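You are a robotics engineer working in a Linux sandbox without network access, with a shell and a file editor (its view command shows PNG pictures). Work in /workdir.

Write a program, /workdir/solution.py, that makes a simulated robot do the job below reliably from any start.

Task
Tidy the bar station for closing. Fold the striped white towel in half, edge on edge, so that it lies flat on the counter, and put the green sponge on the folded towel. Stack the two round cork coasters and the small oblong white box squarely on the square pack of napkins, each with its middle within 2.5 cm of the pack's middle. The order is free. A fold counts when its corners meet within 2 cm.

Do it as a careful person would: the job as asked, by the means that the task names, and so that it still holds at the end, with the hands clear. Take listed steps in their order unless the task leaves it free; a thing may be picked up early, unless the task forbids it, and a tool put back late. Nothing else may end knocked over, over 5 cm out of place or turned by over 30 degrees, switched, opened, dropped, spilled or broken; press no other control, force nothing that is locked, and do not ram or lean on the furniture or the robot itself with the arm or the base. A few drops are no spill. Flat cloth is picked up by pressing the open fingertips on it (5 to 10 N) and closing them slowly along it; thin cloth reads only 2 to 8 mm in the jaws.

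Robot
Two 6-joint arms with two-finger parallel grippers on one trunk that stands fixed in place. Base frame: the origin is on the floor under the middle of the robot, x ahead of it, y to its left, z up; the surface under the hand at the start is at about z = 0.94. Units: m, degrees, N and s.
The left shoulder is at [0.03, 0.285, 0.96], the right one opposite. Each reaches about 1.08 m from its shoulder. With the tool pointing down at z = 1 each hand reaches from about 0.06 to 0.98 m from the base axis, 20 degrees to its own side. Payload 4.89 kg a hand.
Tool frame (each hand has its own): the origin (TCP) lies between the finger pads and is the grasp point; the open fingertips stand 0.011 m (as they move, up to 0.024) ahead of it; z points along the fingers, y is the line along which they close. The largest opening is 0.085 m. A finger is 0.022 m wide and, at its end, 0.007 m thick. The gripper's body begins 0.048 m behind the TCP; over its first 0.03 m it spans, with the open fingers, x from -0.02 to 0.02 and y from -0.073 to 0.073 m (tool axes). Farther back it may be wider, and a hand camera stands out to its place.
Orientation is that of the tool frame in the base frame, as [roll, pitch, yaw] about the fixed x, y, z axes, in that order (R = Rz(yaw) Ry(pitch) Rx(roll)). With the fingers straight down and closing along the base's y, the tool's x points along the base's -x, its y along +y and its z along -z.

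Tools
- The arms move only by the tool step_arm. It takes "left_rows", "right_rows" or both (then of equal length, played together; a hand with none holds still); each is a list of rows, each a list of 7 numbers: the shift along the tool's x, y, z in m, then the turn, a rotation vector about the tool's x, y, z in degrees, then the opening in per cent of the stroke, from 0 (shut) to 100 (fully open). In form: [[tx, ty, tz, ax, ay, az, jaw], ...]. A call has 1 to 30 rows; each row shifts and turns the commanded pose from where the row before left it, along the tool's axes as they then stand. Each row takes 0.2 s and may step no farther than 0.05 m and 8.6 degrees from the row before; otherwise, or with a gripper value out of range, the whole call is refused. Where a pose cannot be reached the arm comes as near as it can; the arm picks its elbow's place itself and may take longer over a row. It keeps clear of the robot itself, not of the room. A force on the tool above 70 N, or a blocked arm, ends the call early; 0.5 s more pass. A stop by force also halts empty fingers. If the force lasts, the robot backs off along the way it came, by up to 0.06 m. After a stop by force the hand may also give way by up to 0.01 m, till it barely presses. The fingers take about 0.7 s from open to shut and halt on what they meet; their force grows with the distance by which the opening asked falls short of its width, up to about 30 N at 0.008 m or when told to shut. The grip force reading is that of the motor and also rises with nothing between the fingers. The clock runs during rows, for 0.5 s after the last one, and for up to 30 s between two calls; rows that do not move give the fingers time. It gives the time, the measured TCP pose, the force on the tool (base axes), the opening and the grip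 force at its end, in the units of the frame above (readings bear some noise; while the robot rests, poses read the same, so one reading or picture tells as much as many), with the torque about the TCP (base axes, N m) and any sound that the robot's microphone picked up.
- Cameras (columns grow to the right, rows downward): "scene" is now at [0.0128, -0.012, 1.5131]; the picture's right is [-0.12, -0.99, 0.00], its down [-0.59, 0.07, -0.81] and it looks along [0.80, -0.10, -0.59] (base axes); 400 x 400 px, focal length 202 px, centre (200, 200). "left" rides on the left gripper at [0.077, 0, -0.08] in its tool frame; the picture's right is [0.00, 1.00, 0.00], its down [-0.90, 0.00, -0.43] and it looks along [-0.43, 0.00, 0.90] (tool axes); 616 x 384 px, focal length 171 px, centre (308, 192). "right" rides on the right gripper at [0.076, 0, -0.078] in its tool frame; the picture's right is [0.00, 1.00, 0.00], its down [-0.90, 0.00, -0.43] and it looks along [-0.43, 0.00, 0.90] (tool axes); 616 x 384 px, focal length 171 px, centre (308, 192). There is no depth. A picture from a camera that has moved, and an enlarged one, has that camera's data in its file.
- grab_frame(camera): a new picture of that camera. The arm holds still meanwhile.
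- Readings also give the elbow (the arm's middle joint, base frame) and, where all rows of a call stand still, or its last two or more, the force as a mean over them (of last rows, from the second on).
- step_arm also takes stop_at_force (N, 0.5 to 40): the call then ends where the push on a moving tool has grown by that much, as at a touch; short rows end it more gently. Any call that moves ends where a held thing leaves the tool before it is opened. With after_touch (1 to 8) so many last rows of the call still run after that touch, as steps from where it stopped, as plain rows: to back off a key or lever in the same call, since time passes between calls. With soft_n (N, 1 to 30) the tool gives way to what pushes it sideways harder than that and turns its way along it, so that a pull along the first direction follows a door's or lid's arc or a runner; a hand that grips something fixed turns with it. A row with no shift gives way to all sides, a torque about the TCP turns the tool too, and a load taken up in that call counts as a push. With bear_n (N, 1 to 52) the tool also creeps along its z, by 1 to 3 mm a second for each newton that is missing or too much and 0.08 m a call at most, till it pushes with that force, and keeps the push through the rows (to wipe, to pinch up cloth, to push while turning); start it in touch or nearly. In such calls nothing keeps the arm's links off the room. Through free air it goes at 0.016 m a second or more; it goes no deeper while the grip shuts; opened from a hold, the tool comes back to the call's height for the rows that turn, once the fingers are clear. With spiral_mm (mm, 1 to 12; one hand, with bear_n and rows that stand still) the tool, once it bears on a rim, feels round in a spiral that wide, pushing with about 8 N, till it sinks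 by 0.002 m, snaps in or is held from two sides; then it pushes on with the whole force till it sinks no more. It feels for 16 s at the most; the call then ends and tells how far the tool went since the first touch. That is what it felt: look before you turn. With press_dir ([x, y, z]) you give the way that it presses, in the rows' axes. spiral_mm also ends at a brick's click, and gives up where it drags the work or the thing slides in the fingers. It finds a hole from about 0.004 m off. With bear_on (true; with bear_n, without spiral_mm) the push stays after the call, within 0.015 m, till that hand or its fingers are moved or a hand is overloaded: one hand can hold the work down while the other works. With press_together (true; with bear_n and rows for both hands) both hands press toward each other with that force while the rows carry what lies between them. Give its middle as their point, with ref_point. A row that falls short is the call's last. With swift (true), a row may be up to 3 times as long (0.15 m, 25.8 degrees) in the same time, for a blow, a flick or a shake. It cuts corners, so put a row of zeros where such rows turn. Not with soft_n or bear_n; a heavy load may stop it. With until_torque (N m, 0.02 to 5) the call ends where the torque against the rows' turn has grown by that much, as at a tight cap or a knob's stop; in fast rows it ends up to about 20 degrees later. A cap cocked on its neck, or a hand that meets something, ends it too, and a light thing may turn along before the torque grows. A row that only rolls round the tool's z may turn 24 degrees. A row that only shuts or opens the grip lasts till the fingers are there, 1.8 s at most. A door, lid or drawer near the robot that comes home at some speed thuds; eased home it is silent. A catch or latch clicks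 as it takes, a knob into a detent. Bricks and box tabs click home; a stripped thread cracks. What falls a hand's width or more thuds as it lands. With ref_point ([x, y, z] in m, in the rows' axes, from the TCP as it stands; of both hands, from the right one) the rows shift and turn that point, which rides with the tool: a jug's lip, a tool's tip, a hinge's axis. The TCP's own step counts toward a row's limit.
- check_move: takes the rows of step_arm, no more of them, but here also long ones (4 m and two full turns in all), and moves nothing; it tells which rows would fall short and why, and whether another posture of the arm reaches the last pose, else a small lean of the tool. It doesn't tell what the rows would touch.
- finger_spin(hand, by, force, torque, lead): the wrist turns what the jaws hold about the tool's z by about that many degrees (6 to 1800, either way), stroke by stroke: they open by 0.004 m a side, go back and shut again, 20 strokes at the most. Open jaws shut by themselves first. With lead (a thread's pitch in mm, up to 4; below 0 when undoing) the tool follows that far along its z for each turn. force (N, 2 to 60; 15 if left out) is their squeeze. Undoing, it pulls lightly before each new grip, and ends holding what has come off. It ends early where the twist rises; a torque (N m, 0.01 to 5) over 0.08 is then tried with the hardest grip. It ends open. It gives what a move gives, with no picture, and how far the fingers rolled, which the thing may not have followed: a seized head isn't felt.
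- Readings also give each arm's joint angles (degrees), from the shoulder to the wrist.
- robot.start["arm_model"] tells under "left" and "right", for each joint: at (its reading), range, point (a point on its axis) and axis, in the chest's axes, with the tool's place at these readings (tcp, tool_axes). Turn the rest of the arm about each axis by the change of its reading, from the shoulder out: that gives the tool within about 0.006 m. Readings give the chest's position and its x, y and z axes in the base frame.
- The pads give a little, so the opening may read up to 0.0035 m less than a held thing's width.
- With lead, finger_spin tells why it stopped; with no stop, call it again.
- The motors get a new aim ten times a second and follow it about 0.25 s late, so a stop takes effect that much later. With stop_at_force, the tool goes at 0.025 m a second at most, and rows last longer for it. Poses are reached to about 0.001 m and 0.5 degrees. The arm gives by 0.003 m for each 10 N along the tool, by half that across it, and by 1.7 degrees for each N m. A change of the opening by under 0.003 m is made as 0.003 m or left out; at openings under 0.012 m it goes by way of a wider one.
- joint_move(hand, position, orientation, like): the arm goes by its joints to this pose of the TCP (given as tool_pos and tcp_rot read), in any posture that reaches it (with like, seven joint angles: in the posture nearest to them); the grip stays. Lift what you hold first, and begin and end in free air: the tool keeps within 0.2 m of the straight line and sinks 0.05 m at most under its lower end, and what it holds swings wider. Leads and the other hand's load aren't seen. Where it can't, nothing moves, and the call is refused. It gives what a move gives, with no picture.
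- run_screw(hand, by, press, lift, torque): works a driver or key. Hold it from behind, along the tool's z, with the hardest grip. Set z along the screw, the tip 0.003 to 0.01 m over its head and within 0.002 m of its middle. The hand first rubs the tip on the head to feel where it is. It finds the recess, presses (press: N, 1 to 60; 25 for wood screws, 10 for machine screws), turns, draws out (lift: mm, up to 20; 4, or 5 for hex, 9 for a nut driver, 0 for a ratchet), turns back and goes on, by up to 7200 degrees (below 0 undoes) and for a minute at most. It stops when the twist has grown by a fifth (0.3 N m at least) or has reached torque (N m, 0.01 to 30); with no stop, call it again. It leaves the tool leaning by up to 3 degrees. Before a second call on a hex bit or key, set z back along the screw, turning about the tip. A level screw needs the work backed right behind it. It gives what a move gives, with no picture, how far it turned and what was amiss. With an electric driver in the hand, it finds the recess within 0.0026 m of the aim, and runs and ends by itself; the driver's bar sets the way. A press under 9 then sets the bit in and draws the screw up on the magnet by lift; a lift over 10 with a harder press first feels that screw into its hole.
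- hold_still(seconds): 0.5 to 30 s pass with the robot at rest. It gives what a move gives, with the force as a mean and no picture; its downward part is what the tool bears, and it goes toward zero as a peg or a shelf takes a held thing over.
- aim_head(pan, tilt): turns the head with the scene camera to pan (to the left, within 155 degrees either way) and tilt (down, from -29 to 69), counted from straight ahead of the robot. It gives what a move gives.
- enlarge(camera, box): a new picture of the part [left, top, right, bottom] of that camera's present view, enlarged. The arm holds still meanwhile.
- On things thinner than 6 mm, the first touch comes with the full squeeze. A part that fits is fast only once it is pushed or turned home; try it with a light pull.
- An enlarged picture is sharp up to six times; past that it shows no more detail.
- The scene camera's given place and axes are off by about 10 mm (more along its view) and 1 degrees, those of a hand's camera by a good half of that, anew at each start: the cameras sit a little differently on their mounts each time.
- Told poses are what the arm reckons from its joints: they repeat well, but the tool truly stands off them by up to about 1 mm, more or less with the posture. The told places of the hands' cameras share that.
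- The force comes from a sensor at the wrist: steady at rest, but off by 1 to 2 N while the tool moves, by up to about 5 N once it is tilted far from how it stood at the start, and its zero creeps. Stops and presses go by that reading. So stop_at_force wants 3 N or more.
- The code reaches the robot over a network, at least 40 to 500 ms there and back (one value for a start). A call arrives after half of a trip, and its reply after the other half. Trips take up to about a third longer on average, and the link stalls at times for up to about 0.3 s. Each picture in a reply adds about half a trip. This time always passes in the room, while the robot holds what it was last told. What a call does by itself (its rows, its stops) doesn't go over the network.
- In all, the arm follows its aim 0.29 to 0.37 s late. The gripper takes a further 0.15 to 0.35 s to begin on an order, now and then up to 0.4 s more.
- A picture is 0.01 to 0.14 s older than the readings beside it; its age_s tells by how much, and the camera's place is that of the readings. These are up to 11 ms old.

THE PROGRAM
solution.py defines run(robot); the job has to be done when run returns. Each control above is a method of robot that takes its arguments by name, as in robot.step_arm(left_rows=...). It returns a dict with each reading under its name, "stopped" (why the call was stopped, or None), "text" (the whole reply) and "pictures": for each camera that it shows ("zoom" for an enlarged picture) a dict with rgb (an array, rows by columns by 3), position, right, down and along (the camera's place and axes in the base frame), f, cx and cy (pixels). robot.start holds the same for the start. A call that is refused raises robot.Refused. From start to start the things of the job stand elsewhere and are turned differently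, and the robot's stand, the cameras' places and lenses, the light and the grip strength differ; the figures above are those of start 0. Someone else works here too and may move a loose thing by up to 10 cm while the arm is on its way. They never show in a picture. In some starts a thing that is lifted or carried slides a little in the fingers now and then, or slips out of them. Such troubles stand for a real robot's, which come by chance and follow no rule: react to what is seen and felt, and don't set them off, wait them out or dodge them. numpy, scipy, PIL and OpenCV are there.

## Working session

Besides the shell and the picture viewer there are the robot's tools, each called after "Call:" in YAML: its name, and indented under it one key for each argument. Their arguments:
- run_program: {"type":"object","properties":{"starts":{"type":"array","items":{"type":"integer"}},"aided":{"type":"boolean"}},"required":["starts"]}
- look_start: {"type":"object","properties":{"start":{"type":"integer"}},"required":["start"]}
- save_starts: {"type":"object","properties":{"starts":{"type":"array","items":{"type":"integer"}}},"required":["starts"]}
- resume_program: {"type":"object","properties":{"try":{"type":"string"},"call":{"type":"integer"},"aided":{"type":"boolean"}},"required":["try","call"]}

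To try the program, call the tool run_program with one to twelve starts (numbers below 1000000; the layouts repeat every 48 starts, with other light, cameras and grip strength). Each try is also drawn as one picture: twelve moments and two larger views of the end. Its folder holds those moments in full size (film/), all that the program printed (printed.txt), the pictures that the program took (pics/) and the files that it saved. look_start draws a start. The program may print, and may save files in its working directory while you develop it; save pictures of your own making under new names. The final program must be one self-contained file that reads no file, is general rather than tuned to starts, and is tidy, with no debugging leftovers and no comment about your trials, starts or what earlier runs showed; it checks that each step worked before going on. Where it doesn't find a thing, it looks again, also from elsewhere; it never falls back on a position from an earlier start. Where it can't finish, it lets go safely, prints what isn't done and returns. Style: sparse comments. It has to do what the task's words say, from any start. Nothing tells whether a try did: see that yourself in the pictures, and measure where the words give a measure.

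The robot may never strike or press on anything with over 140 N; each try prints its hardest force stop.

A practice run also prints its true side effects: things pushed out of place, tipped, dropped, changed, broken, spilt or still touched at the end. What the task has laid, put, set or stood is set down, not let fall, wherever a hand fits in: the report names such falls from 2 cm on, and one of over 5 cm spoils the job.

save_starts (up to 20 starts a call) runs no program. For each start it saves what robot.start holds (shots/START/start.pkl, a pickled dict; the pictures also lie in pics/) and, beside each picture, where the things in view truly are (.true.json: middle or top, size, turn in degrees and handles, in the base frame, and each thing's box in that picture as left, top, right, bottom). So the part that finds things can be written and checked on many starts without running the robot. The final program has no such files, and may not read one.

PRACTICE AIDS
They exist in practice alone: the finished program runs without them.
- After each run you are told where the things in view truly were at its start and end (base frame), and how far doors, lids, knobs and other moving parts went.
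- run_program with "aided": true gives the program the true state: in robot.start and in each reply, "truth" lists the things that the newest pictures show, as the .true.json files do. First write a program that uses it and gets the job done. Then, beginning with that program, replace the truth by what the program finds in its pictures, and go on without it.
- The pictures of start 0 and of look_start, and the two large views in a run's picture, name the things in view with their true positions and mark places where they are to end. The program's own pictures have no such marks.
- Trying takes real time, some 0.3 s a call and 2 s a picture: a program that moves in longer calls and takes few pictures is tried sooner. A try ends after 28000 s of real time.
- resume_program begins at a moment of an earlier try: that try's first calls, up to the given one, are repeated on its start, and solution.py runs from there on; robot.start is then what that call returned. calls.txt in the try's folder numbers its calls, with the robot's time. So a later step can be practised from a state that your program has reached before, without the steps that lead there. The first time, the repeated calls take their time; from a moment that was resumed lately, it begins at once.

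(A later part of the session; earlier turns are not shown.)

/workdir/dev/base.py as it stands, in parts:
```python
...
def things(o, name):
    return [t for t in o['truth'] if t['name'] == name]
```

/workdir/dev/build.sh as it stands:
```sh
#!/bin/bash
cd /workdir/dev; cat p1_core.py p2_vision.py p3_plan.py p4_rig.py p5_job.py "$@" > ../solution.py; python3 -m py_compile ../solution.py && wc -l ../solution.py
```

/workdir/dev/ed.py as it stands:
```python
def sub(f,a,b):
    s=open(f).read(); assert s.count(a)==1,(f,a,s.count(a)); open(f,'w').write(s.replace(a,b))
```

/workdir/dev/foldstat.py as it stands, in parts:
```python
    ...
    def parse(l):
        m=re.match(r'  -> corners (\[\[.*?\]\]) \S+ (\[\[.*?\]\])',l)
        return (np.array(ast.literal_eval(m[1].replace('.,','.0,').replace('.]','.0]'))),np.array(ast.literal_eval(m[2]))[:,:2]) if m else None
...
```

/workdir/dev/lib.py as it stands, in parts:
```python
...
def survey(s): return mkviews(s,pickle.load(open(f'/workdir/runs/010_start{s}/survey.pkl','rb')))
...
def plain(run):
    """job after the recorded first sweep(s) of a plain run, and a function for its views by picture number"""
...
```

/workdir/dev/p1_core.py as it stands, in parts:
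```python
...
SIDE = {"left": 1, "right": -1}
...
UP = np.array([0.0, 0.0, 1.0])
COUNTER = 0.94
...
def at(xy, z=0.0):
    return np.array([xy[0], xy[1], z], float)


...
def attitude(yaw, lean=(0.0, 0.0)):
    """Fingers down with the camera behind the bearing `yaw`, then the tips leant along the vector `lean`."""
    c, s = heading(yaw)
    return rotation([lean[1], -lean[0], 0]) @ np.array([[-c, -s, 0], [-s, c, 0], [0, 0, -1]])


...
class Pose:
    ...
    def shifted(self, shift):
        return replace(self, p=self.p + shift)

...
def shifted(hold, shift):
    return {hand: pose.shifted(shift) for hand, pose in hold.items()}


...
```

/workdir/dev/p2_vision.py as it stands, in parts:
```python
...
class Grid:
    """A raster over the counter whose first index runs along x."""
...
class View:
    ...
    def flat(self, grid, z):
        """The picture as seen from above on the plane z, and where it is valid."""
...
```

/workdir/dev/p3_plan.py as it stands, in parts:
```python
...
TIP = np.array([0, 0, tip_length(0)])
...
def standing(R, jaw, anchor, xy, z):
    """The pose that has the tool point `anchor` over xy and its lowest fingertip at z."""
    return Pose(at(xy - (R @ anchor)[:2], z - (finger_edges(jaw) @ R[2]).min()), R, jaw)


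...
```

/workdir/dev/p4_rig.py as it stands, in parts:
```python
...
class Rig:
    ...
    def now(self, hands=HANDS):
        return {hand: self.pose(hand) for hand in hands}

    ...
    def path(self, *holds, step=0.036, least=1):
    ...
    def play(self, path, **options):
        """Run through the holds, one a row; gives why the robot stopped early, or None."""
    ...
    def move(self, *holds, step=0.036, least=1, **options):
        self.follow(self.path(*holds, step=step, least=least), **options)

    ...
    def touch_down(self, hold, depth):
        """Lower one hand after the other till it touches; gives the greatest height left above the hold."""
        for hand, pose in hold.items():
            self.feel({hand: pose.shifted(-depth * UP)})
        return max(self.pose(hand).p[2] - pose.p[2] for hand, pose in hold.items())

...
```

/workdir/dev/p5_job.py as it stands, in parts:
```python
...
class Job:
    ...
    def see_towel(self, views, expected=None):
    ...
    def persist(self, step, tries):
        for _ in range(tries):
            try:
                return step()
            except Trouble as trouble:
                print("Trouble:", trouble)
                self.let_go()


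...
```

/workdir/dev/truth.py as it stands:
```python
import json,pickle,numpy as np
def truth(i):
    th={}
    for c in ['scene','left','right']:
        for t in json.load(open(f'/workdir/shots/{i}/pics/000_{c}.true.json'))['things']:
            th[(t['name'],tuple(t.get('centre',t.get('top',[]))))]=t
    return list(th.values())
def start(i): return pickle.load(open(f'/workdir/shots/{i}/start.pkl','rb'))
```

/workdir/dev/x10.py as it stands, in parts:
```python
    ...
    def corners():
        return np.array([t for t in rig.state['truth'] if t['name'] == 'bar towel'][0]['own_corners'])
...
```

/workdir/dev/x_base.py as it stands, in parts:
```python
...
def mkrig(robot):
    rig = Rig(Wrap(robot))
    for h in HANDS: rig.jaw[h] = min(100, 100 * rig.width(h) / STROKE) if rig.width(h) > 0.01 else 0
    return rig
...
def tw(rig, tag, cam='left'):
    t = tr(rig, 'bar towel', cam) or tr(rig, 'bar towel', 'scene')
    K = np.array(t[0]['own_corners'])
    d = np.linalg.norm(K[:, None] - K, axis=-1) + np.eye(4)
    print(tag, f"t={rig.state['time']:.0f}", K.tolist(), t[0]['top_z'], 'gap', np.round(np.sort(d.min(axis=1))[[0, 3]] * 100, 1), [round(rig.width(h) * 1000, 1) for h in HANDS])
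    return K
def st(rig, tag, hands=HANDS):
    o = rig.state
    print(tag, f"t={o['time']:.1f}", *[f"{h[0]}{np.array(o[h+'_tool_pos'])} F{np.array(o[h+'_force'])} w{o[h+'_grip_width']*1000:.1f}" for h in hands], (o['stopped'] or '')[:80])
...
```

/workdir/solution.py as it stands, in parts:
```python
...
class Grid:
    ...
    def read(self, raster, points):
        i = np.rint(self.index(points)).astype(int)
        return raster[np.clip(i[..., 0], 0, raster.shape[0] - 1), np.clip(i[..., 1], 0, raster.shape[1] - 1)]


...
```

```bash
cd /workdir; cat dev/lib.py; cat dev/x_base.py; ls runs/046_start241/pics | grep png | head -40 | tr '\n' ' '; sed -n 17,45p runs/046_start241/calls.txt | tr '\n' ';'
```

```text
import pickle,glob,json,warnings,time
for f in ('p1_core','p2_vision','p3_plan','p4_rig','p5_job'): exec(compile(open(f'/workdir/dev/{f}.py').read(),f'/workdir/dev/{f}.py','exec'))
from truth import truth,start
np.set_printoptions(precision=4,suppress=True,linewidth=170)
TN={'coaster':'coaster','napkin pack':'pack','cocktail pick box':'box','sponge':'sponge'}
def pose_of(st,h): return Pose(np.array(st[h+'_tool_pos']),Rotation.from_euler('xyz',st[h+'_tcp_rot'],degrees=True).as_matrix())
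def mkviews(s,L):
    S=start(s); arms={h:Arm(S,h) for h in HANDS}; errors={h:Camera() for h in HANDS}; V=[]
    for l in L:
        h=l['hand']; v=View(l['pic'],errors[h]); P=pose_of(l['state'],h)
        for part in gripper_parts(min(100,l['state'][h+'_grip_width']/STROKE*100)): v.hide_hull(P.place(part))
        v.hide_balls(*arms[OTHER[h]].spheres(pose_of(l['state'],OTHER[h])))
        V.append(v)
    for c in errors.values(): c.balance([v for v in V if v.camera is c])
    return V,errors
def true_things(T):
    out=[]
    for t in T:
        if t['name'] in TN:
            k=TN[t['name']]
            if k=='sponge':
                c=np.array(t['corners'])[:,:2]; e=max(c[1]-c[0],c[2]-c[1],key=norm); yaw=bearing(e)
            else: yaw=t['yaw']+(90 if k=='box' else 0)
            out.append(Thing(k,np.array(t['centre'][:2]),yaw))
    return out
def true_towel(T): return np.array([t for t in T if t['name']=='bar towel'][0]['corners'])[:,:2]
SURV=(0,10,25,23,3,8,16,30,33,36,46,5)
def survey(s): return mkviews(s,pickle.load(open(f'/workdir/runs/010_start{s}/survey.pkl','rb')))
def calsurvey(s):
    V,cams=survey(s); T=true_things(truth(s))
    if s==23: T.append(Thing('sponge',np.array([1.03,0.385]),0))
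    for c,e in zip(cams.values(),pickle.load(open(f'/workdir/dev/cal{s}.pkl','rb'))): c.error=e
    return V,T
class FakeRobot:
    def __init__(s,st): s.start=st
def runviews(run,ns=None):
    """views of a run, by call number"""
    d=glob.glob(f"/workdir/runs/{run}".rstrip("/")+("" if run.endswith("/") else "*"))[0]; P=pickle.load(open(d+'/pics.pkl','rb')); rig=Rig(FakeRobot(start(0))); out={}
    F=sorted((f for f in glob.glob(d+'/pics/*.png') if '/000_' not in f),key=lambda f:int(f.split('/')[-1].split('_')[0]))
    for l,f in zip(P,F):
        if ns and l['n'] not in ns: continue
        f=[f]
        rig.state=l['state']; out[l['n']]=rig.view(l['hand'],dict(l['pic'],rgb=cv2.imread(f[0])[...,::-1]))
    return out
def showviews(V,cols=2,out='/workdir/m1.png',mask=True):
    ims=[]
    for v in V:
        im=v.rgb.copy()
        if mask: im[cv2.morphologyEx(v.clear,cv2.MORPH_GRADIENT,np.ones((2,2)))>0]=[255,0,0]
        ims.append(im)
    while len(ims)%cols: ims.append(ims[0]*0)
    cv2.imwrite(out,np.vstack([np.hstack(ims[k:k+cols]) for k in range(0,len(ims),cols)])[...,::-1].clip(0,255).astype('u1'))
def replay(run):
    """job after the recorded survey, and all views by call number"""
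    d=glob.glob(f"/workdir/runs/{run}".rstrip("/")+("" if run.endswith("/") else "*"))[0]; P=pickle.load(open(d+'/pics.pkl','rb')); job=Job(FakeRobot(start(0))); rig=job.rig
    F=sorted((f for f in glob.glob(d+'/pics/*.png') if '/000_' not in f),key=lambda f:int(f.split('/')[-1].split('_')[0]))
    def mk(k):
        l=P[k]; rig.state=l['state']; return rig.view(l['hand'],dict(l['pic'],rgb=cv2.imread(F[k])[...,::-1]))
    pos=[0]
    def sweep(st):
        a=pos[0]; pos[0]+=2*len(st); return [mk(k) for k in range(a,pos[0])]
    job.sweep=sweep; job.survey()
    return job,{l['n']:mk(k) for k,l in enumerate(P)}
def flats(views,g,z,feature):
    ims=[]
    for v in views:
        rgb,ok=v.flat(g,z); ims.append(np.vstack([(rgb*ok[...,None])[::-1,::-1],np.dstack([feature(rgb)*200*ok]*3)[::-1,::-1]]))
    cv2.imwrite('/workdir/m1.png',np.hstack(ims)[...,::-1].clip(0,255).astype('u1'))
def plain(run):
    """job after the recorded first sweep(s) of a plain run, and a function for its views by picture number"""
    s=int(run.split('start')[-1]); S=start(s if glob.glob(f'/workdir/shots/{s}/start.pkl') else s%48); job=Job(FakeRobot(S)); rig=job.rig; mount={}
    for h in HANDS:
        P=pose_of(S,h); p=S['pictures'][h]; mount[h]=(P.R.T@(np.array(p['position'])-P.p),np.array([p[k] for k in('right','down','along')])@P.R)
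    F=sorted((f for f in glob.glob(f'/workdir/runs/{run}/pics/*.png') if '/000_' not in f),key=lambda f:int(f.split('/')[-1].split('_')[0]))
    J=[(int(f.split('/')[-1].split('_')[0]),f.split('_')[-1][:-4],json.load(open(f[:-3]+'json'))) for f in F]
    def tool(h,j):
        A=np.array([j[k] for k in('right','down','along')]); R=Rotation.from_matrix(A.T@mount[h][1]); return np.array(j['position'])-R.as_matrix()@mount[h][0],R.as_euler('xyz',degrees=True)
    def mk(k,jaw=0.085):
        n,h,j=J[k]; st={}
        st[h+'_tool_pos'],st[h+'_tcp_rot']=tool(h,j); o=OTHER[h]; st[h+'_grip_width']=jaw
        m=[x for x in J if x[1]==o and abs(x[0]-n)==1]
        st[o+'_tool_pos'],st[o+'_tcp_rot']=tool(o,m[0][2]) if m else ([0.36,SIDE[o]*0.4,1.2],[180,0,180])
        rig.state=st; return rig.view(h,dict(j,rgb=cv2.imread(F[k])[...,::-1]))
    pos=[0]
    def sweep(st):
        a=pos[0]; pos[0]+=2*len(st); return [mk(k) for k in range(a,pos[0])]
    job.sweep=sweep
    return job,mk,[x[0] for x in J]

# ======== experiment helpers
import pickle, time
np.set_printoptions(precision=3, suppress=True, linewidth=200)
class Wrap:
    def __init__(s, r):
        s.r = r; s.Refused = r.Refused
        s.start = dict(pickle.load(open('/workdir/shots/0/start.pkl', 'rb')), **r.start)
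    def __getattr__(s, n): return getattr(s.r, n)
def mkrig(robot):
    rig = Rig(Wrap(robot))
    for h in HANDS: rig.jaw[h] = min(100, 100 * rig.width(h) / STROKE) if rig.width(h) > 0.01 else 0
    return rig
def tr(rig, name, cam='left'):
    o = rig.robot.grab_frame(camera=cam)
    return [t for t in o['truth'] if t['name'] == name]
def tw(rig, tag, cam='left'):
    t = tr(rig, 'bar towel', cam) or tr(rig, 'bar towel', 'scene')
    K = np.array(t[0]['own_corners'])
    d = np.linalg.norm(K[:, None] - K, axis=-1) + np.eye(4)
    print(tag, f"t={rig.state['time']:.0f}", K.tolist(), t[0]['top_z'], 'gap', np.round(np.sort(d.min(axis=1))[[0, 3]] * 100, 1), [round(rig.width(h) * 1000, 1) for h in HANDS])
    return K
def st(rig, tag, hands=HANDS):
    o = rig.state
    print(tag, f"t={o['time']:.1f}", *[f"{h[0]}{np.array(o[h+'_tool_pos'])} F{np.array(o[h+'_force'])} w{o[h+'_grip_width']*1000:.1f}" for h in hands], (o['stopped'] or '')[:80])
import json
def which(robot):
    mine = np.array([t['centre'] for t in robot.start['truth'] if t['name'] in ('coaster', 'napkin pack')])
    def d(s):
        T = np.array([t['centre'] for c in ('scene', 'left', 'right') for t in json.load(open(f'/workdir/shots/{s}/pics/000_{c}.true.json'))['things'] if t['name'] in ('coaster', 'napkin pack')])
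        return np.linalg.norm(mine[:, None] - T, axis=-1).min(axis=1).sum()
    return min(range(48), key=d)
def true_job(robot):
    job = Job(robot); T = robot.start['truth']; names = iter(('first coaster', 'second coaster')); seen = set()
    for t in T:
        k = {'coaster': 'coaster', 'napkin pack': 'pack', 'cocktail pick box': 'box', 'sponge': 'sponge'}.get(t['name'])
        if k and tuple(t['centre']) not in seen:
            seen.add(tuple(t['centre']))
            if k == 'sponge':
                c = np.array(t['corners'])[:, :2]; yaw = bearing(max(c[1] - c[0], c[2] - c[1], key=norm))
            else: yaw = t['yaw'] + (90 if k == 'box' else 0)
            job.things[next(names) if k == 'coaster' else k] = Thing(k, np.array(t['centre'][:2]), yaw)
        if t['name'] == 'bar towel':
            job.corners = np.array(t['own_corners'])[:, :2]
            centre, size, yaw = cv2.minAreaRect(job.corners.astype(np.float32))
            job.things['towel'] = Thing('towel', np.array(centre), yaw, size=(*size, 0.006))
    job.scene = Scene(job.rig.arms, job.things, np.pad(np.zeros(np.subtract(AREA.xy.shape[:2], 2), bool), 1, constant_values=True))
    return job
def gaps(K, K0, across, tag=''):
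    """far layer minus near layer, along across and along the line, at the left and right ends (cm)"""
    line = spin(90) @ across; c = K0.mean(0); out = []
    for s in (1, -1):
        i = [k for k in range(4) if (K0[k] - c) @ line * s > 0]; near, far = sorted(i, key=lambda k: K0[k] @ across)
        d = K[far] - K[near]; out.append(f"long {d[:2] @ across * 100:+.1f} lat {d[:2] @ line * 100:+.1f} z {d[2] * 100:+.1f} = {norm(d) * 100:.1f}")
    print(tag, 'L:', out[0], '| R:', out[1])
def true_towel(rig):
    t = (tr(rig, 'bar towel', 'left') or tr(rig, 'bar towel', 'scene'))[0]
    return np.array(t['own_corners']), t
000_left.png 000_right.png 000_scene.png 002_left.png 003_right.png 006_left.png 007_right.png 009_left.png 010_right.png 013_left.png 014_right.png 016_left.png 018_right.png 021_left.png 022_right.png 043_left.png 044_right.png 047_left.png 058_left.png 060_left.png 061_right.png 064_left.png 065_right.png 080_left.png 081_right.png 086_left.png 087_right.png 089_left.png 090_right.png 093_left.png 094_right.png 108_left.png 109_right.png 114_left.png 115_right.png 117_left.png 118_right.png 120_right.png 126_right.png 131_right.png 17 44.0 s grab_frame;18 44.6 s grab_frame;19 47.6 s step_arm;20 49.9 s step_arm;21 52.1 s step_arm;22 53.7 s step_arm;23 63.6 s step_arm;24 65.7 s step_arm;25 68.9 s step_arm;26 74.2 s step_arm;27 77.4 s step_arm;28 79.2 s step_arm;29 81.4 s step_arm;30 84.4 s step_arm;31 88.1 s step_arm;32 90.9 s step_arm;33 91.2 s grab_frame;34 91.8 s grab_frame;35 97.1 s step_arm;36 97.5 s grab_frame;37 99.7 s step_arm;38 103.3 s step_arm;39 106.1 s step_arm;40 112.4 s step_arm;41 114.7 s step_arm;42 117.5 s step_arm;43 120.5 s step_arm;44 120.9 s grab_frame;45 125.5 s step_arm;
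```

```bash
cd /workdir/dev; cat > t35.py <<'E'
from lib import *
import sys
ims=[]
for run in sys.argv[1:]:
    job,mk,N=plain(run); job.survey()
    ks=[k for k,n in enumerate(N) if n>25][:2]
    V=[mk(k) for k in ks]
    job.see_towel(V); c=job.things['towel'].xy; print(run,[N[k] for k in ks],job.things['towel'].size,job.corners.round(3).tolist())
    g=Grid(c-(0.11,0.19),c+(0.11,0.19),0.0005)
    ims.append(np.hstack([(v.flat(g,COUNTER+0.002)[0])[::-1,::-1] for v in V]))
cv2.imwrite('/workdir/m1.png',np.vstack(ims)[...,::-1].clip(0,255).astype('u1'))
E
python3 t35.py 046_start241 046_start245 046_start249
```

```text
046_start241 [43, 44] (0.3179214894771576, 0.15551716089248657, 0.006) [[0.495, 0.391], [0.491, 0.08], [0.624, 0.076], [0.628, 0.39]]
046_start245 [41, 42] (0.31599992513656616, 0.15000000596046448, 0.006) [[0.438, 0.388], [0.44, 0.078], [0.581, 0.076], [0.573, 0.388]]
046_start249 [42, 43] (0.3200889229774475, 0.1497168391942978, 0.006) [[0.447, 0.389], [0.436, 0.075], [0.571, 0.072], [0.576, 0.376]]
```

View /workdir/m1.png

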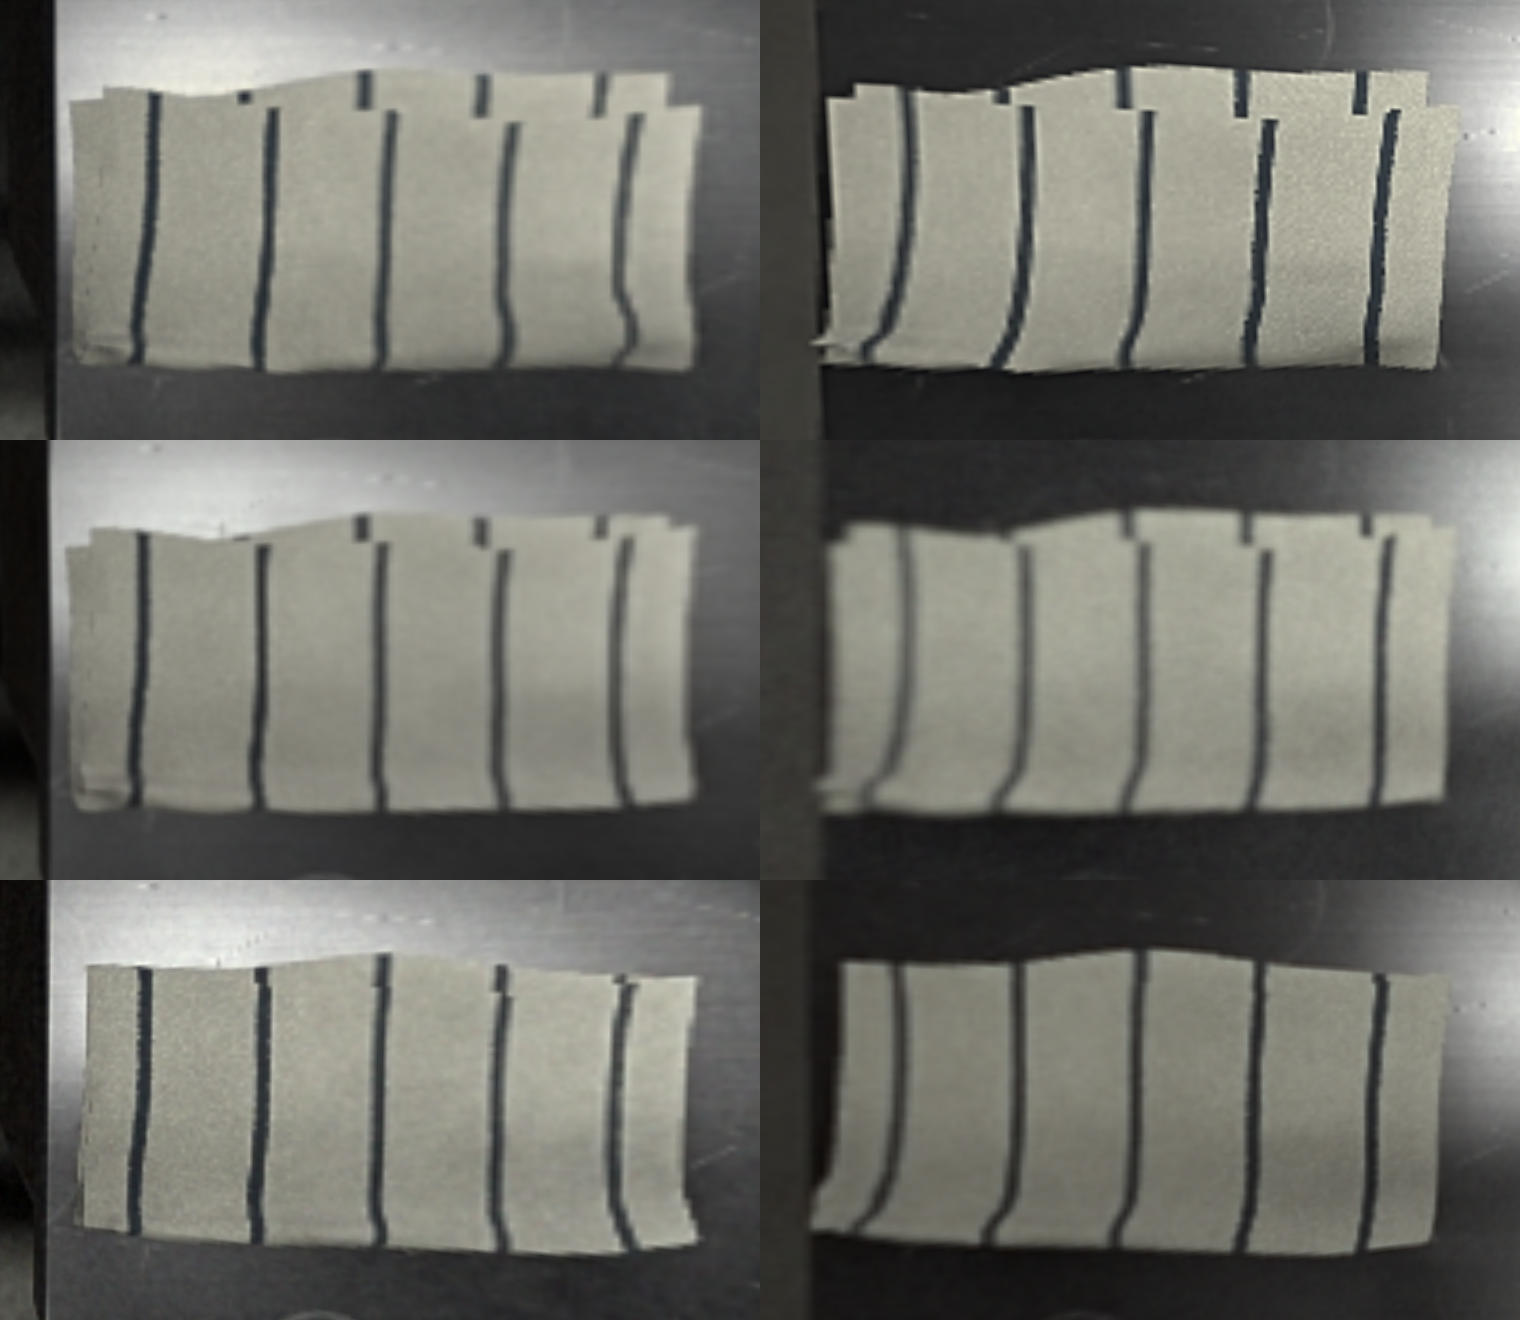

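```bash
cd /workdir/dev; cat > x12.py <<'E'

def run(robot):
    rig = mkrig(robot)
    K = tw(rig, 'before')
    def drag(points, shift, force):
        hold = {h: standing(attitude(-90 * SIDE[h]), 0, TIP, np.array(xy), COUNTER) for h, xy in points.items()}
        rig.move(shifted(hold, 0.06 * UP)); rig.move(shifted(hold, 0.012 * UP), step=0.02)
        rig.touch_down(hold, 0.002); st(rig, 'touch')
        rig.play([rig.now(hold)] * 2, bear_n=force); st(rig, 'bear')
        rig.play(rig.path(shifted(rig.now(hold), at(shift)), step=0.003), bear_n=force); st(rig, 'drag')
        rig.move(shifted(rig.now(hold), 0.08 * UP), step=0.02)
        return tw(rig, f'drag {list(points)} {shift} {force}')
    drag({'right': (0.595, 0.11)}, (0.008, 0.008), 2)
    drag({'left': (0.60, 0.34), 'right': (0.60, 0.115)}, (0, 0.008), 2)
    drag({'left': (0.60, 0.34), 'right': (0.60, 0.115)}, (0, -0.008), 6)
E
./build.sh x_base.py x12.py
```

```text
1546 ../solution.py
```

Call:
resume_program:
  try: "046_start241"
  call: 34
  aided: true

```text
start 241: the program ran to its end; ended at 131 s after 24 calls; force stops 0; side effects: none; picture: runs/047_start241/film.png
truly, at the start (base frame, m): bar towel middle [0.594, 0.232, 0.941], its own corners [[0.739, 0.074, 0.941], [0.742, 0.375, 0.941], [0.458, 0.383, 0.941], [0.456, 0.082, 0.943]], 100% lying open; coaster middle [0.489, -0.07, 0.943], turned 16.0 degrees; napkin pack middle [0.867, -0.147, 0.96], turned 131.0 degrees; coaster middle [0.568, -0.216, 0.943], turned -56.0 degrees; cocktail pick box middle [0.833, 0.128, 0.955], turned 90.0 degrees; sponge middle [0.952, 0.298, 0.956]; rinser plate middle [0.745, -0.288, 0.963], slid to -0.0 (shut 0.0, open 0.006)
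truly, at the end (base frame, m): bar towel middle [0.564, 0.239, 0.942], its own corners [[0.631, 0.079, 0.941], [0.63, 0.381, 0.943], [0.622, 0.397, 0.941], [0.646, 0.097, 0.941]], 55% lying open; coaster middle [0.489, -0.07, 0.943], turned 16.0 degrees; napkin pack middle [0.867, -0.147, 0.96], turned 131.0 degrees; coaster middle [0.568, -0.216, 0.943], turned -56.0 degrees; cocktail pick box middle [0.833, 0.128, 0.955], turned 90.0 degrees; sponge middle [0.952, 0.298, 0.956]; rinser plate middle [0.745, -0.288, 0.963], slid to -0.0 (shut 0.0, open 0.006)
truly, parts that move: rinser plate slides from 0 (shut) to 6 (open) mm: -0 at the start, -0 to -0 on the way, -0 at the end
before t=92 [[0.621, 0.073, 0.941], [0.632, 0.375, 0.943], [0.625, 0.391, 0.941], [0.637, 0.09, 0.941]] 0.953 gap [1.8 2.3] [85.1, 85.1]
touch t=98.4 l[0.579 0.361 1.17 ] F[-0.3  0.   1. ] w85.1 r[0.595 0.11  0.967] F[ 0.7 -0.1  1.7] w0.0 stopped in row 4 (right hand): the force on the tool changed by as much as was a
bear t=99.8 l[0.579 0.361 1.17 ] F[-0.1  0.1  1.1] w85.1 r[0.595 0.11  0.967] F[ 0.4 -0.2  2.8] w0.0 
drag t=101.6 l[0.579 0.361 1.17 ] F[-0.2  0.   1.2] w85.1 r[0.603 0.117 0.967] F[-0.8 -1.   2.4] w0.0 
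drag ['right'] (0.008, 0.008) 2 t=104 [[0.63, 0.079, 0.941], [0.629, 0.381, 0.943], [0.622, 0.397, 0.941], [0.645, 0.097, 0.941]] 0.953 gap [1.8 2.3] [85.1, 0.0]
touch t=112.0 l[0.6   0.34  0.966] F[0.3 0.6 1.3] w0.0 r[0.6   0.115 0.967] F[ 0.3 -0.4  1.9] w0.0 stopped in row 4 (right hand): the force on the tool changed by as much as was a
bear t=113.5 l[0.6   0.34  0.966] F[0.5 0.5 2.5] w0.0 r[0.6   0.115 0.967] F[ 0.1 -0.1  1.4] w0.0 
drag t=115.0 l[0.6   0.348 0.966] F[0.  0.  1.2] w0.0 r[0.6   0.123 0.967] F[ 0.1 -0.8  1.8] w0.0 
drag ['left', 'right'] (0, 0.008) 2 t=117 [[0.63, 0.087, 0.941], [0.629, 0.389, 0.943], [0.622, 0.405, 0.941], [0.646, 0.104, 0.941]] 0.953 gap [1.8 2.3] [0.0, 0.0]
touch t=124.7 l[0.6   0.341 0.966] F[0.  0.6 1.6] w0.0 r[0.6   0.115 0.967] F[0.1 0.  2.2] w0.0 stopped in row 4 (right hand): the force on the tool changed by as much as was a
bear t=126.1 l[0.6   0.341 0.966] F[-0.1  0.9  4.4] w0.0 r[0.6   0.115 0.967] F[ 0.2 -0.4  4.9] w0.0 
drag t=127.7 l[0.6   0.333 0.966] F[0.3 2.3 6.8] w0.0 r[0.601 0.107 0.967] F[0.  1.5 6.6] w0.0 
drag ['left', 'right'] (0, -0.008) 6 t=130 [[0.631, 0.079, 0.941], [0.63, 0.381, 0.943], [0.622, 0.397, 0.941], [0.646, 0.097, 0.941]] 0.953 gap [1.8 2.3] [0.0, 0.0]
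```

```bash
cd /workdir/dev; ./build.sh; cat foldstat.py; cat dbg.py; ls ../runs | sed 's/_start.*//' | uniq -c | tr '\n' ' '
```

```text
1473 ../solution.py
import glob,re,ast,sys,numpy as np
np.set_printoptions(precision=1,suppress=True,linewidth=200,sign=' ')
rows=[]
for d in sorted(sum((glob.glob(f'/workdir/runs/{r}_start*') for r in sys.argv[1:]),[])):
    try: L=open(d+'/log.txt').read().split('\n')
    except OSError: continue
    if sum(l.startswith('pinch') for l in L)!=1 or not any(l=='lay' for l in L): continue
    ip=L.index('pinch'); il=L.index('lay')
    def parse(l):
        m=re.match(r'  -> corners (\[\[.*?\]\]) \S+ (\[\[.*?\]\])',l)
        return (np.array(ast.literal_eval(m[1].replace('.,','.0,').replace('.]','.0]'))),np.array(ast.literal_eval(m[2]))[:,:2]) if m else None
    b=[parse(l) for l in L[:ip] if parse(l)]; a=[parse(l) for l in L[il:] if parse(l)]
    if not b or not a: continue
    seen,T=b[-1]; E=a[-1][1]
    seen=np.array([seen[np.linalg.norm(seen-t,axis=1).argmin()] for t in T])
    ac=(T[0]+T[1]-T[2]-T[3]); ac/=np.linalg.norm(ac); s=1 if ac[0]>0 else -1; ac*=s
    if abs(ac[0])<0.8: continue
    pos=re.findall(r'[lr]\[([^\]]*)\]',[l for l in L[ip:il] if 'bear_n' in l][0]); P=np.array([[float(x) for x in p.split(',')] for p in pos])[:,:2]
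    r=[]
    for i,j in sorted([(0,3),(1,2)],key=lambda p:-T[p[0]][1]):
        far,near=(i,j) if s>0 else (j,i)
        r+=[((seen[far]-T[far])@ac)*1e3,((seen[near]-T[near])@ac)*1e3,((E[far]-E[near])@ac)*1e3,np.linalg.norm(E[far]-E[near])*1e3, (T[far]-T[near])@ac*1e3-284]
    drag=sum(l=='drag' for l in L)
    rows.append([drag>0]+r); print(d.split('/')[-1].ljust(13),drag,np.array(r[:5]),np.array(r[5:]))
R=np.array(rows,float)
for g in (0,1):
    X=R[R[:,0]==g][:,1:]; print('drag',g,len(X),'mean',X.mean(0),'sd',X.std(0))
    for o in (0,5): print('  resid after vision error', (X[:,o+2]+X[:,o]+X[:,o+1]).mean().round(1),(X[:,o+2]+X[:,o]+X[:,o+1]).std().round(1))


# ======== debug harness
import pickle, time
np.set_printoptions(precision=4, suppress=True, linewidth=200)
_LOG = open("log.txt", "w"); _PICS = []; _REV = []; _TRUTH = {}; _SEEN = {}
_TN = {'coaster': 'coaster', 'napkin pack': 'pack', 'cocktail pick box': 'box', 'sponge': 'sponge', 'bar towel': 'towel'}
def L(*a):
    print(*a, file=_LOG, flush=True)
def _fmt(v):
    return np.array2string(np.asarray(v, float), precision=3, separator=',', suppress_small=True).replace(' ', '')
class _Bot:
    def __init__(s, r): s.r = r; s.start = r.start; s.Refused = r.Refused; s.n = 0; s.st = r.start
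    def __getattr__(s, name):
        def call(**k):
            t = time.time(); o = getattr(s.r, name)(**k); s.n += 1
            if 'left_tool_pos' in o: s.st = o
            if name == 'grab_frame':
                for x in o.get('truth') or []:
                    if x['name'] in _TN:
                        c = np.array(x['centre']); seen = _SEEN.setdefault(x['name'], [])
                        if seen and min(norm(c - q) for q in seen[-4:]) > 0.008: L(f"  ** #{s.n} {x['name']} now at {x['centre']} tilt {x.get('tilt')}")
                        if not seen or min(norm(c - q) for q in seen[-4:]) > 0.008: seen.append(c)
                    if x['name'] in _TN: _TRUTH.setdefault((s.n, _TN[x['name']]), []).append(x)
                _PICS.append(dict(n=s.n, hand=k['camera'], pic={a: b for a, b in o['pictures'][k['camera']].items() if a != 'rgb'}, state={a: b for a, b in s.st.items() if a not in ('pictures', 'text', 'arm_model', 'truth')}))
            elif name == 'step_arm':
                hs = [h for h in HANDS if h + '_rows' in k]
                L(f"  #{s.n} t={o['time']:.0f} {time.time()-t:.0f}s n={len(k[hs[0]+'_rows'])}", *[f"{a}={b}" for a, b in k.items() if 'rows' not in a],
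                  *[f"{h[0]}{_fmt(o[h+'_tool_pos'])} F{_fmt(o[h+'_force'])} w{o[h+'_grip_width']*1000:.1f} g{o[h+'_grasp_force']:.0f}" for h in hs], ('STOP ' + o['stopped'][:90]) if o['stopped'] else '')
            return o
        return call
def _last(kind):
    ks = [k for k in _TRUTH if k[1] == kind]
    return _TRUTH[max(ks)] if ks else []
def _wrap(cls, name, after=None):
    f = getattr(cls, name)
    def g(self, *a, **k):
        L(name, *[x for x in a if isinstance(x, str)])
        try: r = f(self, *a, **k)
        except Trouble as t:
            L('  TROUBLE in', name, t); raise
        if after: after(self, r, *a)
        return r
    setattr(cls, name, g)
def _spot(self, r, name, *a):
    t = self.things[name]; T = _last(t.kind)
    e = min(T, key=lambda x: norm(np.array(x['centre'][:2]) - t.xy)) if T else None
    L(f"  -> {r} {_fmt(t.xy)} yaw {t.yaw:.0f} foot {t.foot:.3f}", f"true {e['centre']} tilt {e.get('tilt')} err {norm(np.array(e['centre'][:2]) - t.xy)*1000:.1f}" if e else '')
def _towel(self, r, *a):
    T = _last('towel')
    L('  -> corners', _fmt(self.corners).replace('\n', ''), _fmt(self.things['towel'].size[:2]), *([T[0]['own_corners'], T[0]['top_z']] if T else []))
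for _n in ('survey', 'fold', 'drag', 'pinch', 'lay', 'bring', 'push', 'take', 'ferry', 'set_down', 'release', 'find', 'let_go', 'lay_sponge', 'pile', 'smooth', 'review'):
    if hasattr(Job, _n): _wrap(Job, _n)
_wrap(Job, 'carry', lambda self, r, name, *a: _PICS[-1].update(after={k: dict(t.__dict__) for k, t in self.things.items()}, name=name, stack=list(self.stack)))
_wrap(Job, 'holding', lambda self, r: L('  ->', r, f"{self.rig.clamp_force() - self.load.rest:.1f}", [np.round(np.hstack(yaw_and_lean(p.R))) for p in self.load.hold.values()][0]))
_wrap(Job, 'stack_has_moved', lambda self, r, *a: (L('  ->', r), _PICS[-1].update(load=self.held().__dict__, top=self.things[self.stack[-1]].__dict__))); _wrap(Job, 'spot', _spot); _wrap(Job, 'see_towel', _towel)
_review = Job.review
def _rv(self): _REV.append(1); _review(self)
Job.review = _rv
_refine = refine
def refine(views, thing, reach, *a):
    r = _refine(views, thing, reach, *a)
    if len(views) < 5 or _REV: L(f"     refine {thing.kind} {_fmt(r[0].xy)} r{reach} {r[1]:.2f} n{len(r[2])}")
    return r
_run = run
def run(robot):
    try: _run(_Bot(robot))
    except Exception as e:
        import traceback; L(traceback.format_exc()); print('CRASH', repr(e))
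    finally: pickle.dump(_PICS, open('pics.pkl', 'wb'))
_ws = wall_support
def wall_support(*a):
    r = _ws(*a); L(f'     walls {r:.2f}'); return r
      1 002       1 005       1 006       3 007       1 008       2 009      12 010       1 011       4 012       1 013       1 014       8 015       1 016       8 017       4 018       4 019       4 020       8 021      12 022      12 023      12 024       4 025      12 026       2 027      12 028      12 029      12 030      12 031       2 032       6 033      12 034       6 035       8 036       8 037       8 038      12 039      12 040      12 041      12 042       7 044       6 045      12 046       1 047 
```

```bash
cd /workdir/dev; python3 foldstat.py 028 029 030 031 032 033 044 045 | tail -70
```

```text
028_start10   1 [ 1.1  3.1  5.2  7.8  0.2] [ 1.   0.   5.2  7.8  0.2]
028_start17   0 [-0.1  6.  -3.   3.2  0.1] [-2.9 -0.1  8.1  8.2 -0.9]
028_start18   0 [-2.   2.  -9.9 10.8  0.1] [-2.1  1.9 -7.9  8.9  0.1]
028_start19   0 [-4.   0.   1.1  3.2  0.1] [ 1.   1.9  7.1  8.1 -0.9]
028_start20   0 [-0.   2.   7.2  9.9  0.1] [-2.  -2.  -1.8  7.3  0.1]
028_start21   0 [-2.   2.   6.2  8.5  0.1] [-0.  -0.1  4.2  7.2  0.1]
028_start22   0 [-2.   0.   0.1  3.   0.1] [-0.  -0.1  5.1  5.8  0.1]
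028_start26   0 [-0.   2.   3.1  5.8  0.1] [-0.  -0.1  6.1  7.8  0.1]
028_start27   0 [-3.9  0.1  1.1  3.2  0.1] [-2.  -0.1  6.1  7.2  0.1]
028_start28   0 [-0.   0.  -1.8  8.2  0.1] [-0.   2.  -8.8 12.   0.1]
028_start29   0 [ 0.1  3.   3.   3.2  0.1] [-3.  -1.1 10.1 10.2  0.1]
028_start44   1 [ 2.   3.1 -0.9  4.1 -0.9] [-3.  -1.   3.1  4.2  0.2]
030_start2    0 [-2.   0.   3.1  5.   0.1] [ 3.1  0.   5.1  7.1 -0.9]
030_start3    0 [-1.   0.   7.1  8.6  0.1] [ 0.  -0.1  7.1  8.6  0.1]
030_start31   0 [ -0.    2.  -10.   10.    0.1] [-2.  -0.1 -1.   1.4  0.1]
030_start32   0 [-4.   2.   8.1  8.9  0.1] [-4.  -0.1  8.1  9.4  0.1]
030_start35   0 [  0.    2.   10.2  12.8   0.1] [ 0.  -0.1  5.2  9.4  0.1]
030_start38   0 [-2.   0.   1.1  4.1  0.1] [-0.   0.   4.1  6.4  0.1]
030_start4    0 [ 0.   2.1 -3.9  4.5  0.1] [-2.  -0.1  3.1  3.6  0.1]
030_start5    0 [-0.   2.  -5.1  7.1  0.1] [-2.   0.  10.9 11.7  0.1]
030_start6    0 [-4.   2.   1.1  3.2  0.1] [-4.1 -0.1  7.1  7.6  0.1]
032_start48   1 [ 2.   2.1 -1.9  2.8  0.1] [ 1.   2.   6.   6.1 -0.9]
032_start82   1 [ 2.   1.1 -9.   9.1 -0.8] [-1.   0.   6.   6.1 -0.8]
033_start48   1 [  2.    2.  -13.1  13.2   0.1] [ 2.   2.   3.9  4.5  0.1]
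033_start65   0 [-0.   2.   0.1  3.   0.1] [-4.  -0.1  6.1  7.2  0.1]
033_start67   0 [-2.   2.  -2.9  3.6  0.1] [-0.  -0.1  6.1  6.3  0.1]
033_start73   1 [  3.    3.1 -11.1  11.4   0.1] [ 1.1  1.   5.9  6.7  0.1]
033_start82   1 [  2.    1.1 -14.1  14.6  -0.8] [-2.   2.   5.8  7.2  0.2]
033_start92   1 [-0.   0.1 -2.6 10.4  0.3] [ 0.1  0.  -7.6 12.8  0.2]
044_start192  1 [-0.1  2.1 -1.8  5.4  0.1] [-1.   3.   1.2  6.1  0.1]
044_start203  0 [  0.    0.   11.2  13.    0.1] [-0.  -2.1  6.2 10.   0.1]
044_start223  0 [-4.   0.   3.1  4.2  0.1] [-4.1 -0.1  7.1  8.1  0.1]
044_start224  0 [-2.   2.   9.2 11.4  0.1] [ 0.  -0.1  6.2 10.   0.1]
044_start228  0 [-2.  -0.   6.   6.1  0.1] [-4.  -2.1 11.1 11.2  0.1]
044_start231  1 [ -0.1   3.1 -10.   10.   -0.9] [-3.   2.9  5.   5.1  0.1]
045_start19   0 [-2.   0.   4.1  5.   0.1] [ 1.   1.9 10.1 10.4 -0.9]
045_start20   0 [-0.   2.   0.1  4.   0.1] [-2.  -2.   6.1  7.2  0.1]
045_start224  0 [-2.   2.   3.1  5.   0.1] [ 0.  -0.1  7.1  7.6  0.1]
045_start233  0 [-2.   0.   1.1  3.2  0.1] [-0.1 -2.   7.1  8.1  0.1]
045_start31   0 [-0.   2.  11.2 13.6  0.1] [-2.  -0.1  5.2  9.4  0.1]
045_start43   0 [-2.   2.   7.2  9.2  0.1] [-2.1 -0.1  6.2  8.5  0.1]
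drag 0 31 mean [-1.5  1.4  2.3  6.6  0.1 -1.3 -0.2  5.3  8.1  0. ] sd [ 1.4  1.3  5.4  3.4  0.   1.8  1.1  4.5  2.1  0.3]
  resid after vision error 2.3 5.5
  resid after vision error 3.8 4.5
drag 1 10 mean [ 1.4  2.1 -5.9  8.9 -0.2 -0.5  1.2  3.5  6.7 -0. ] sd [ 1.1  1.   6.   3.7  0.5  1.7  1.3  4.   2.3  0.4]
  resid after vision error -2.5 6.1
  resid after vision error 4.2 4.7
```

```bash
cd /workdir/dev; python3 - <<'E'
from ed import sub
sub('p5_job.py','''            except Trouble as trouble:
                print("Trouble:", trouble)
''','''            except (Trouble, ArithmeticError, LookupError, ValueError, cv2.error) as trouble:
                print("Trouble:", trouble)
''')
E
./build.sh; cp ../solution.py old/final_e.py; grep -n "#" ../solution.py | grep -v -- "-----"; python3 - <<'E'
import ast,re
src=open('/workdir/solution.py').read(); t=ast.parse(src)
names=[n.name for n in ast.walk(t) if isinstance(n,(ast.FunctionDef,ast.ClassDef))]+[x.id for n in t.body if isinstance(n,ast.Assign) for tg in n.targets for x in ast.walk(tg) if isinstance(x,ast.Name)]
print('unused:',[n for n in names if len(re.findall(r'\b'+n+r'\b',src))<2])
print(max(map(len,src.split('\n'))))
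E
```

```text
1473 ../solution.py
365:        # Its walls are green too, but only its footprint is green on both levels.
529:# The hanging towel's way down, as (draw toward the robot, height of the fingertips).
633:            # Clutter may be tall, so the arm keeps over the part of the counter that the job takes up.
988:# Stations of the left hand as (place, yaw, forward lean); the right hand mirrors them.
unused: ['run', '__post_init__']
137
```

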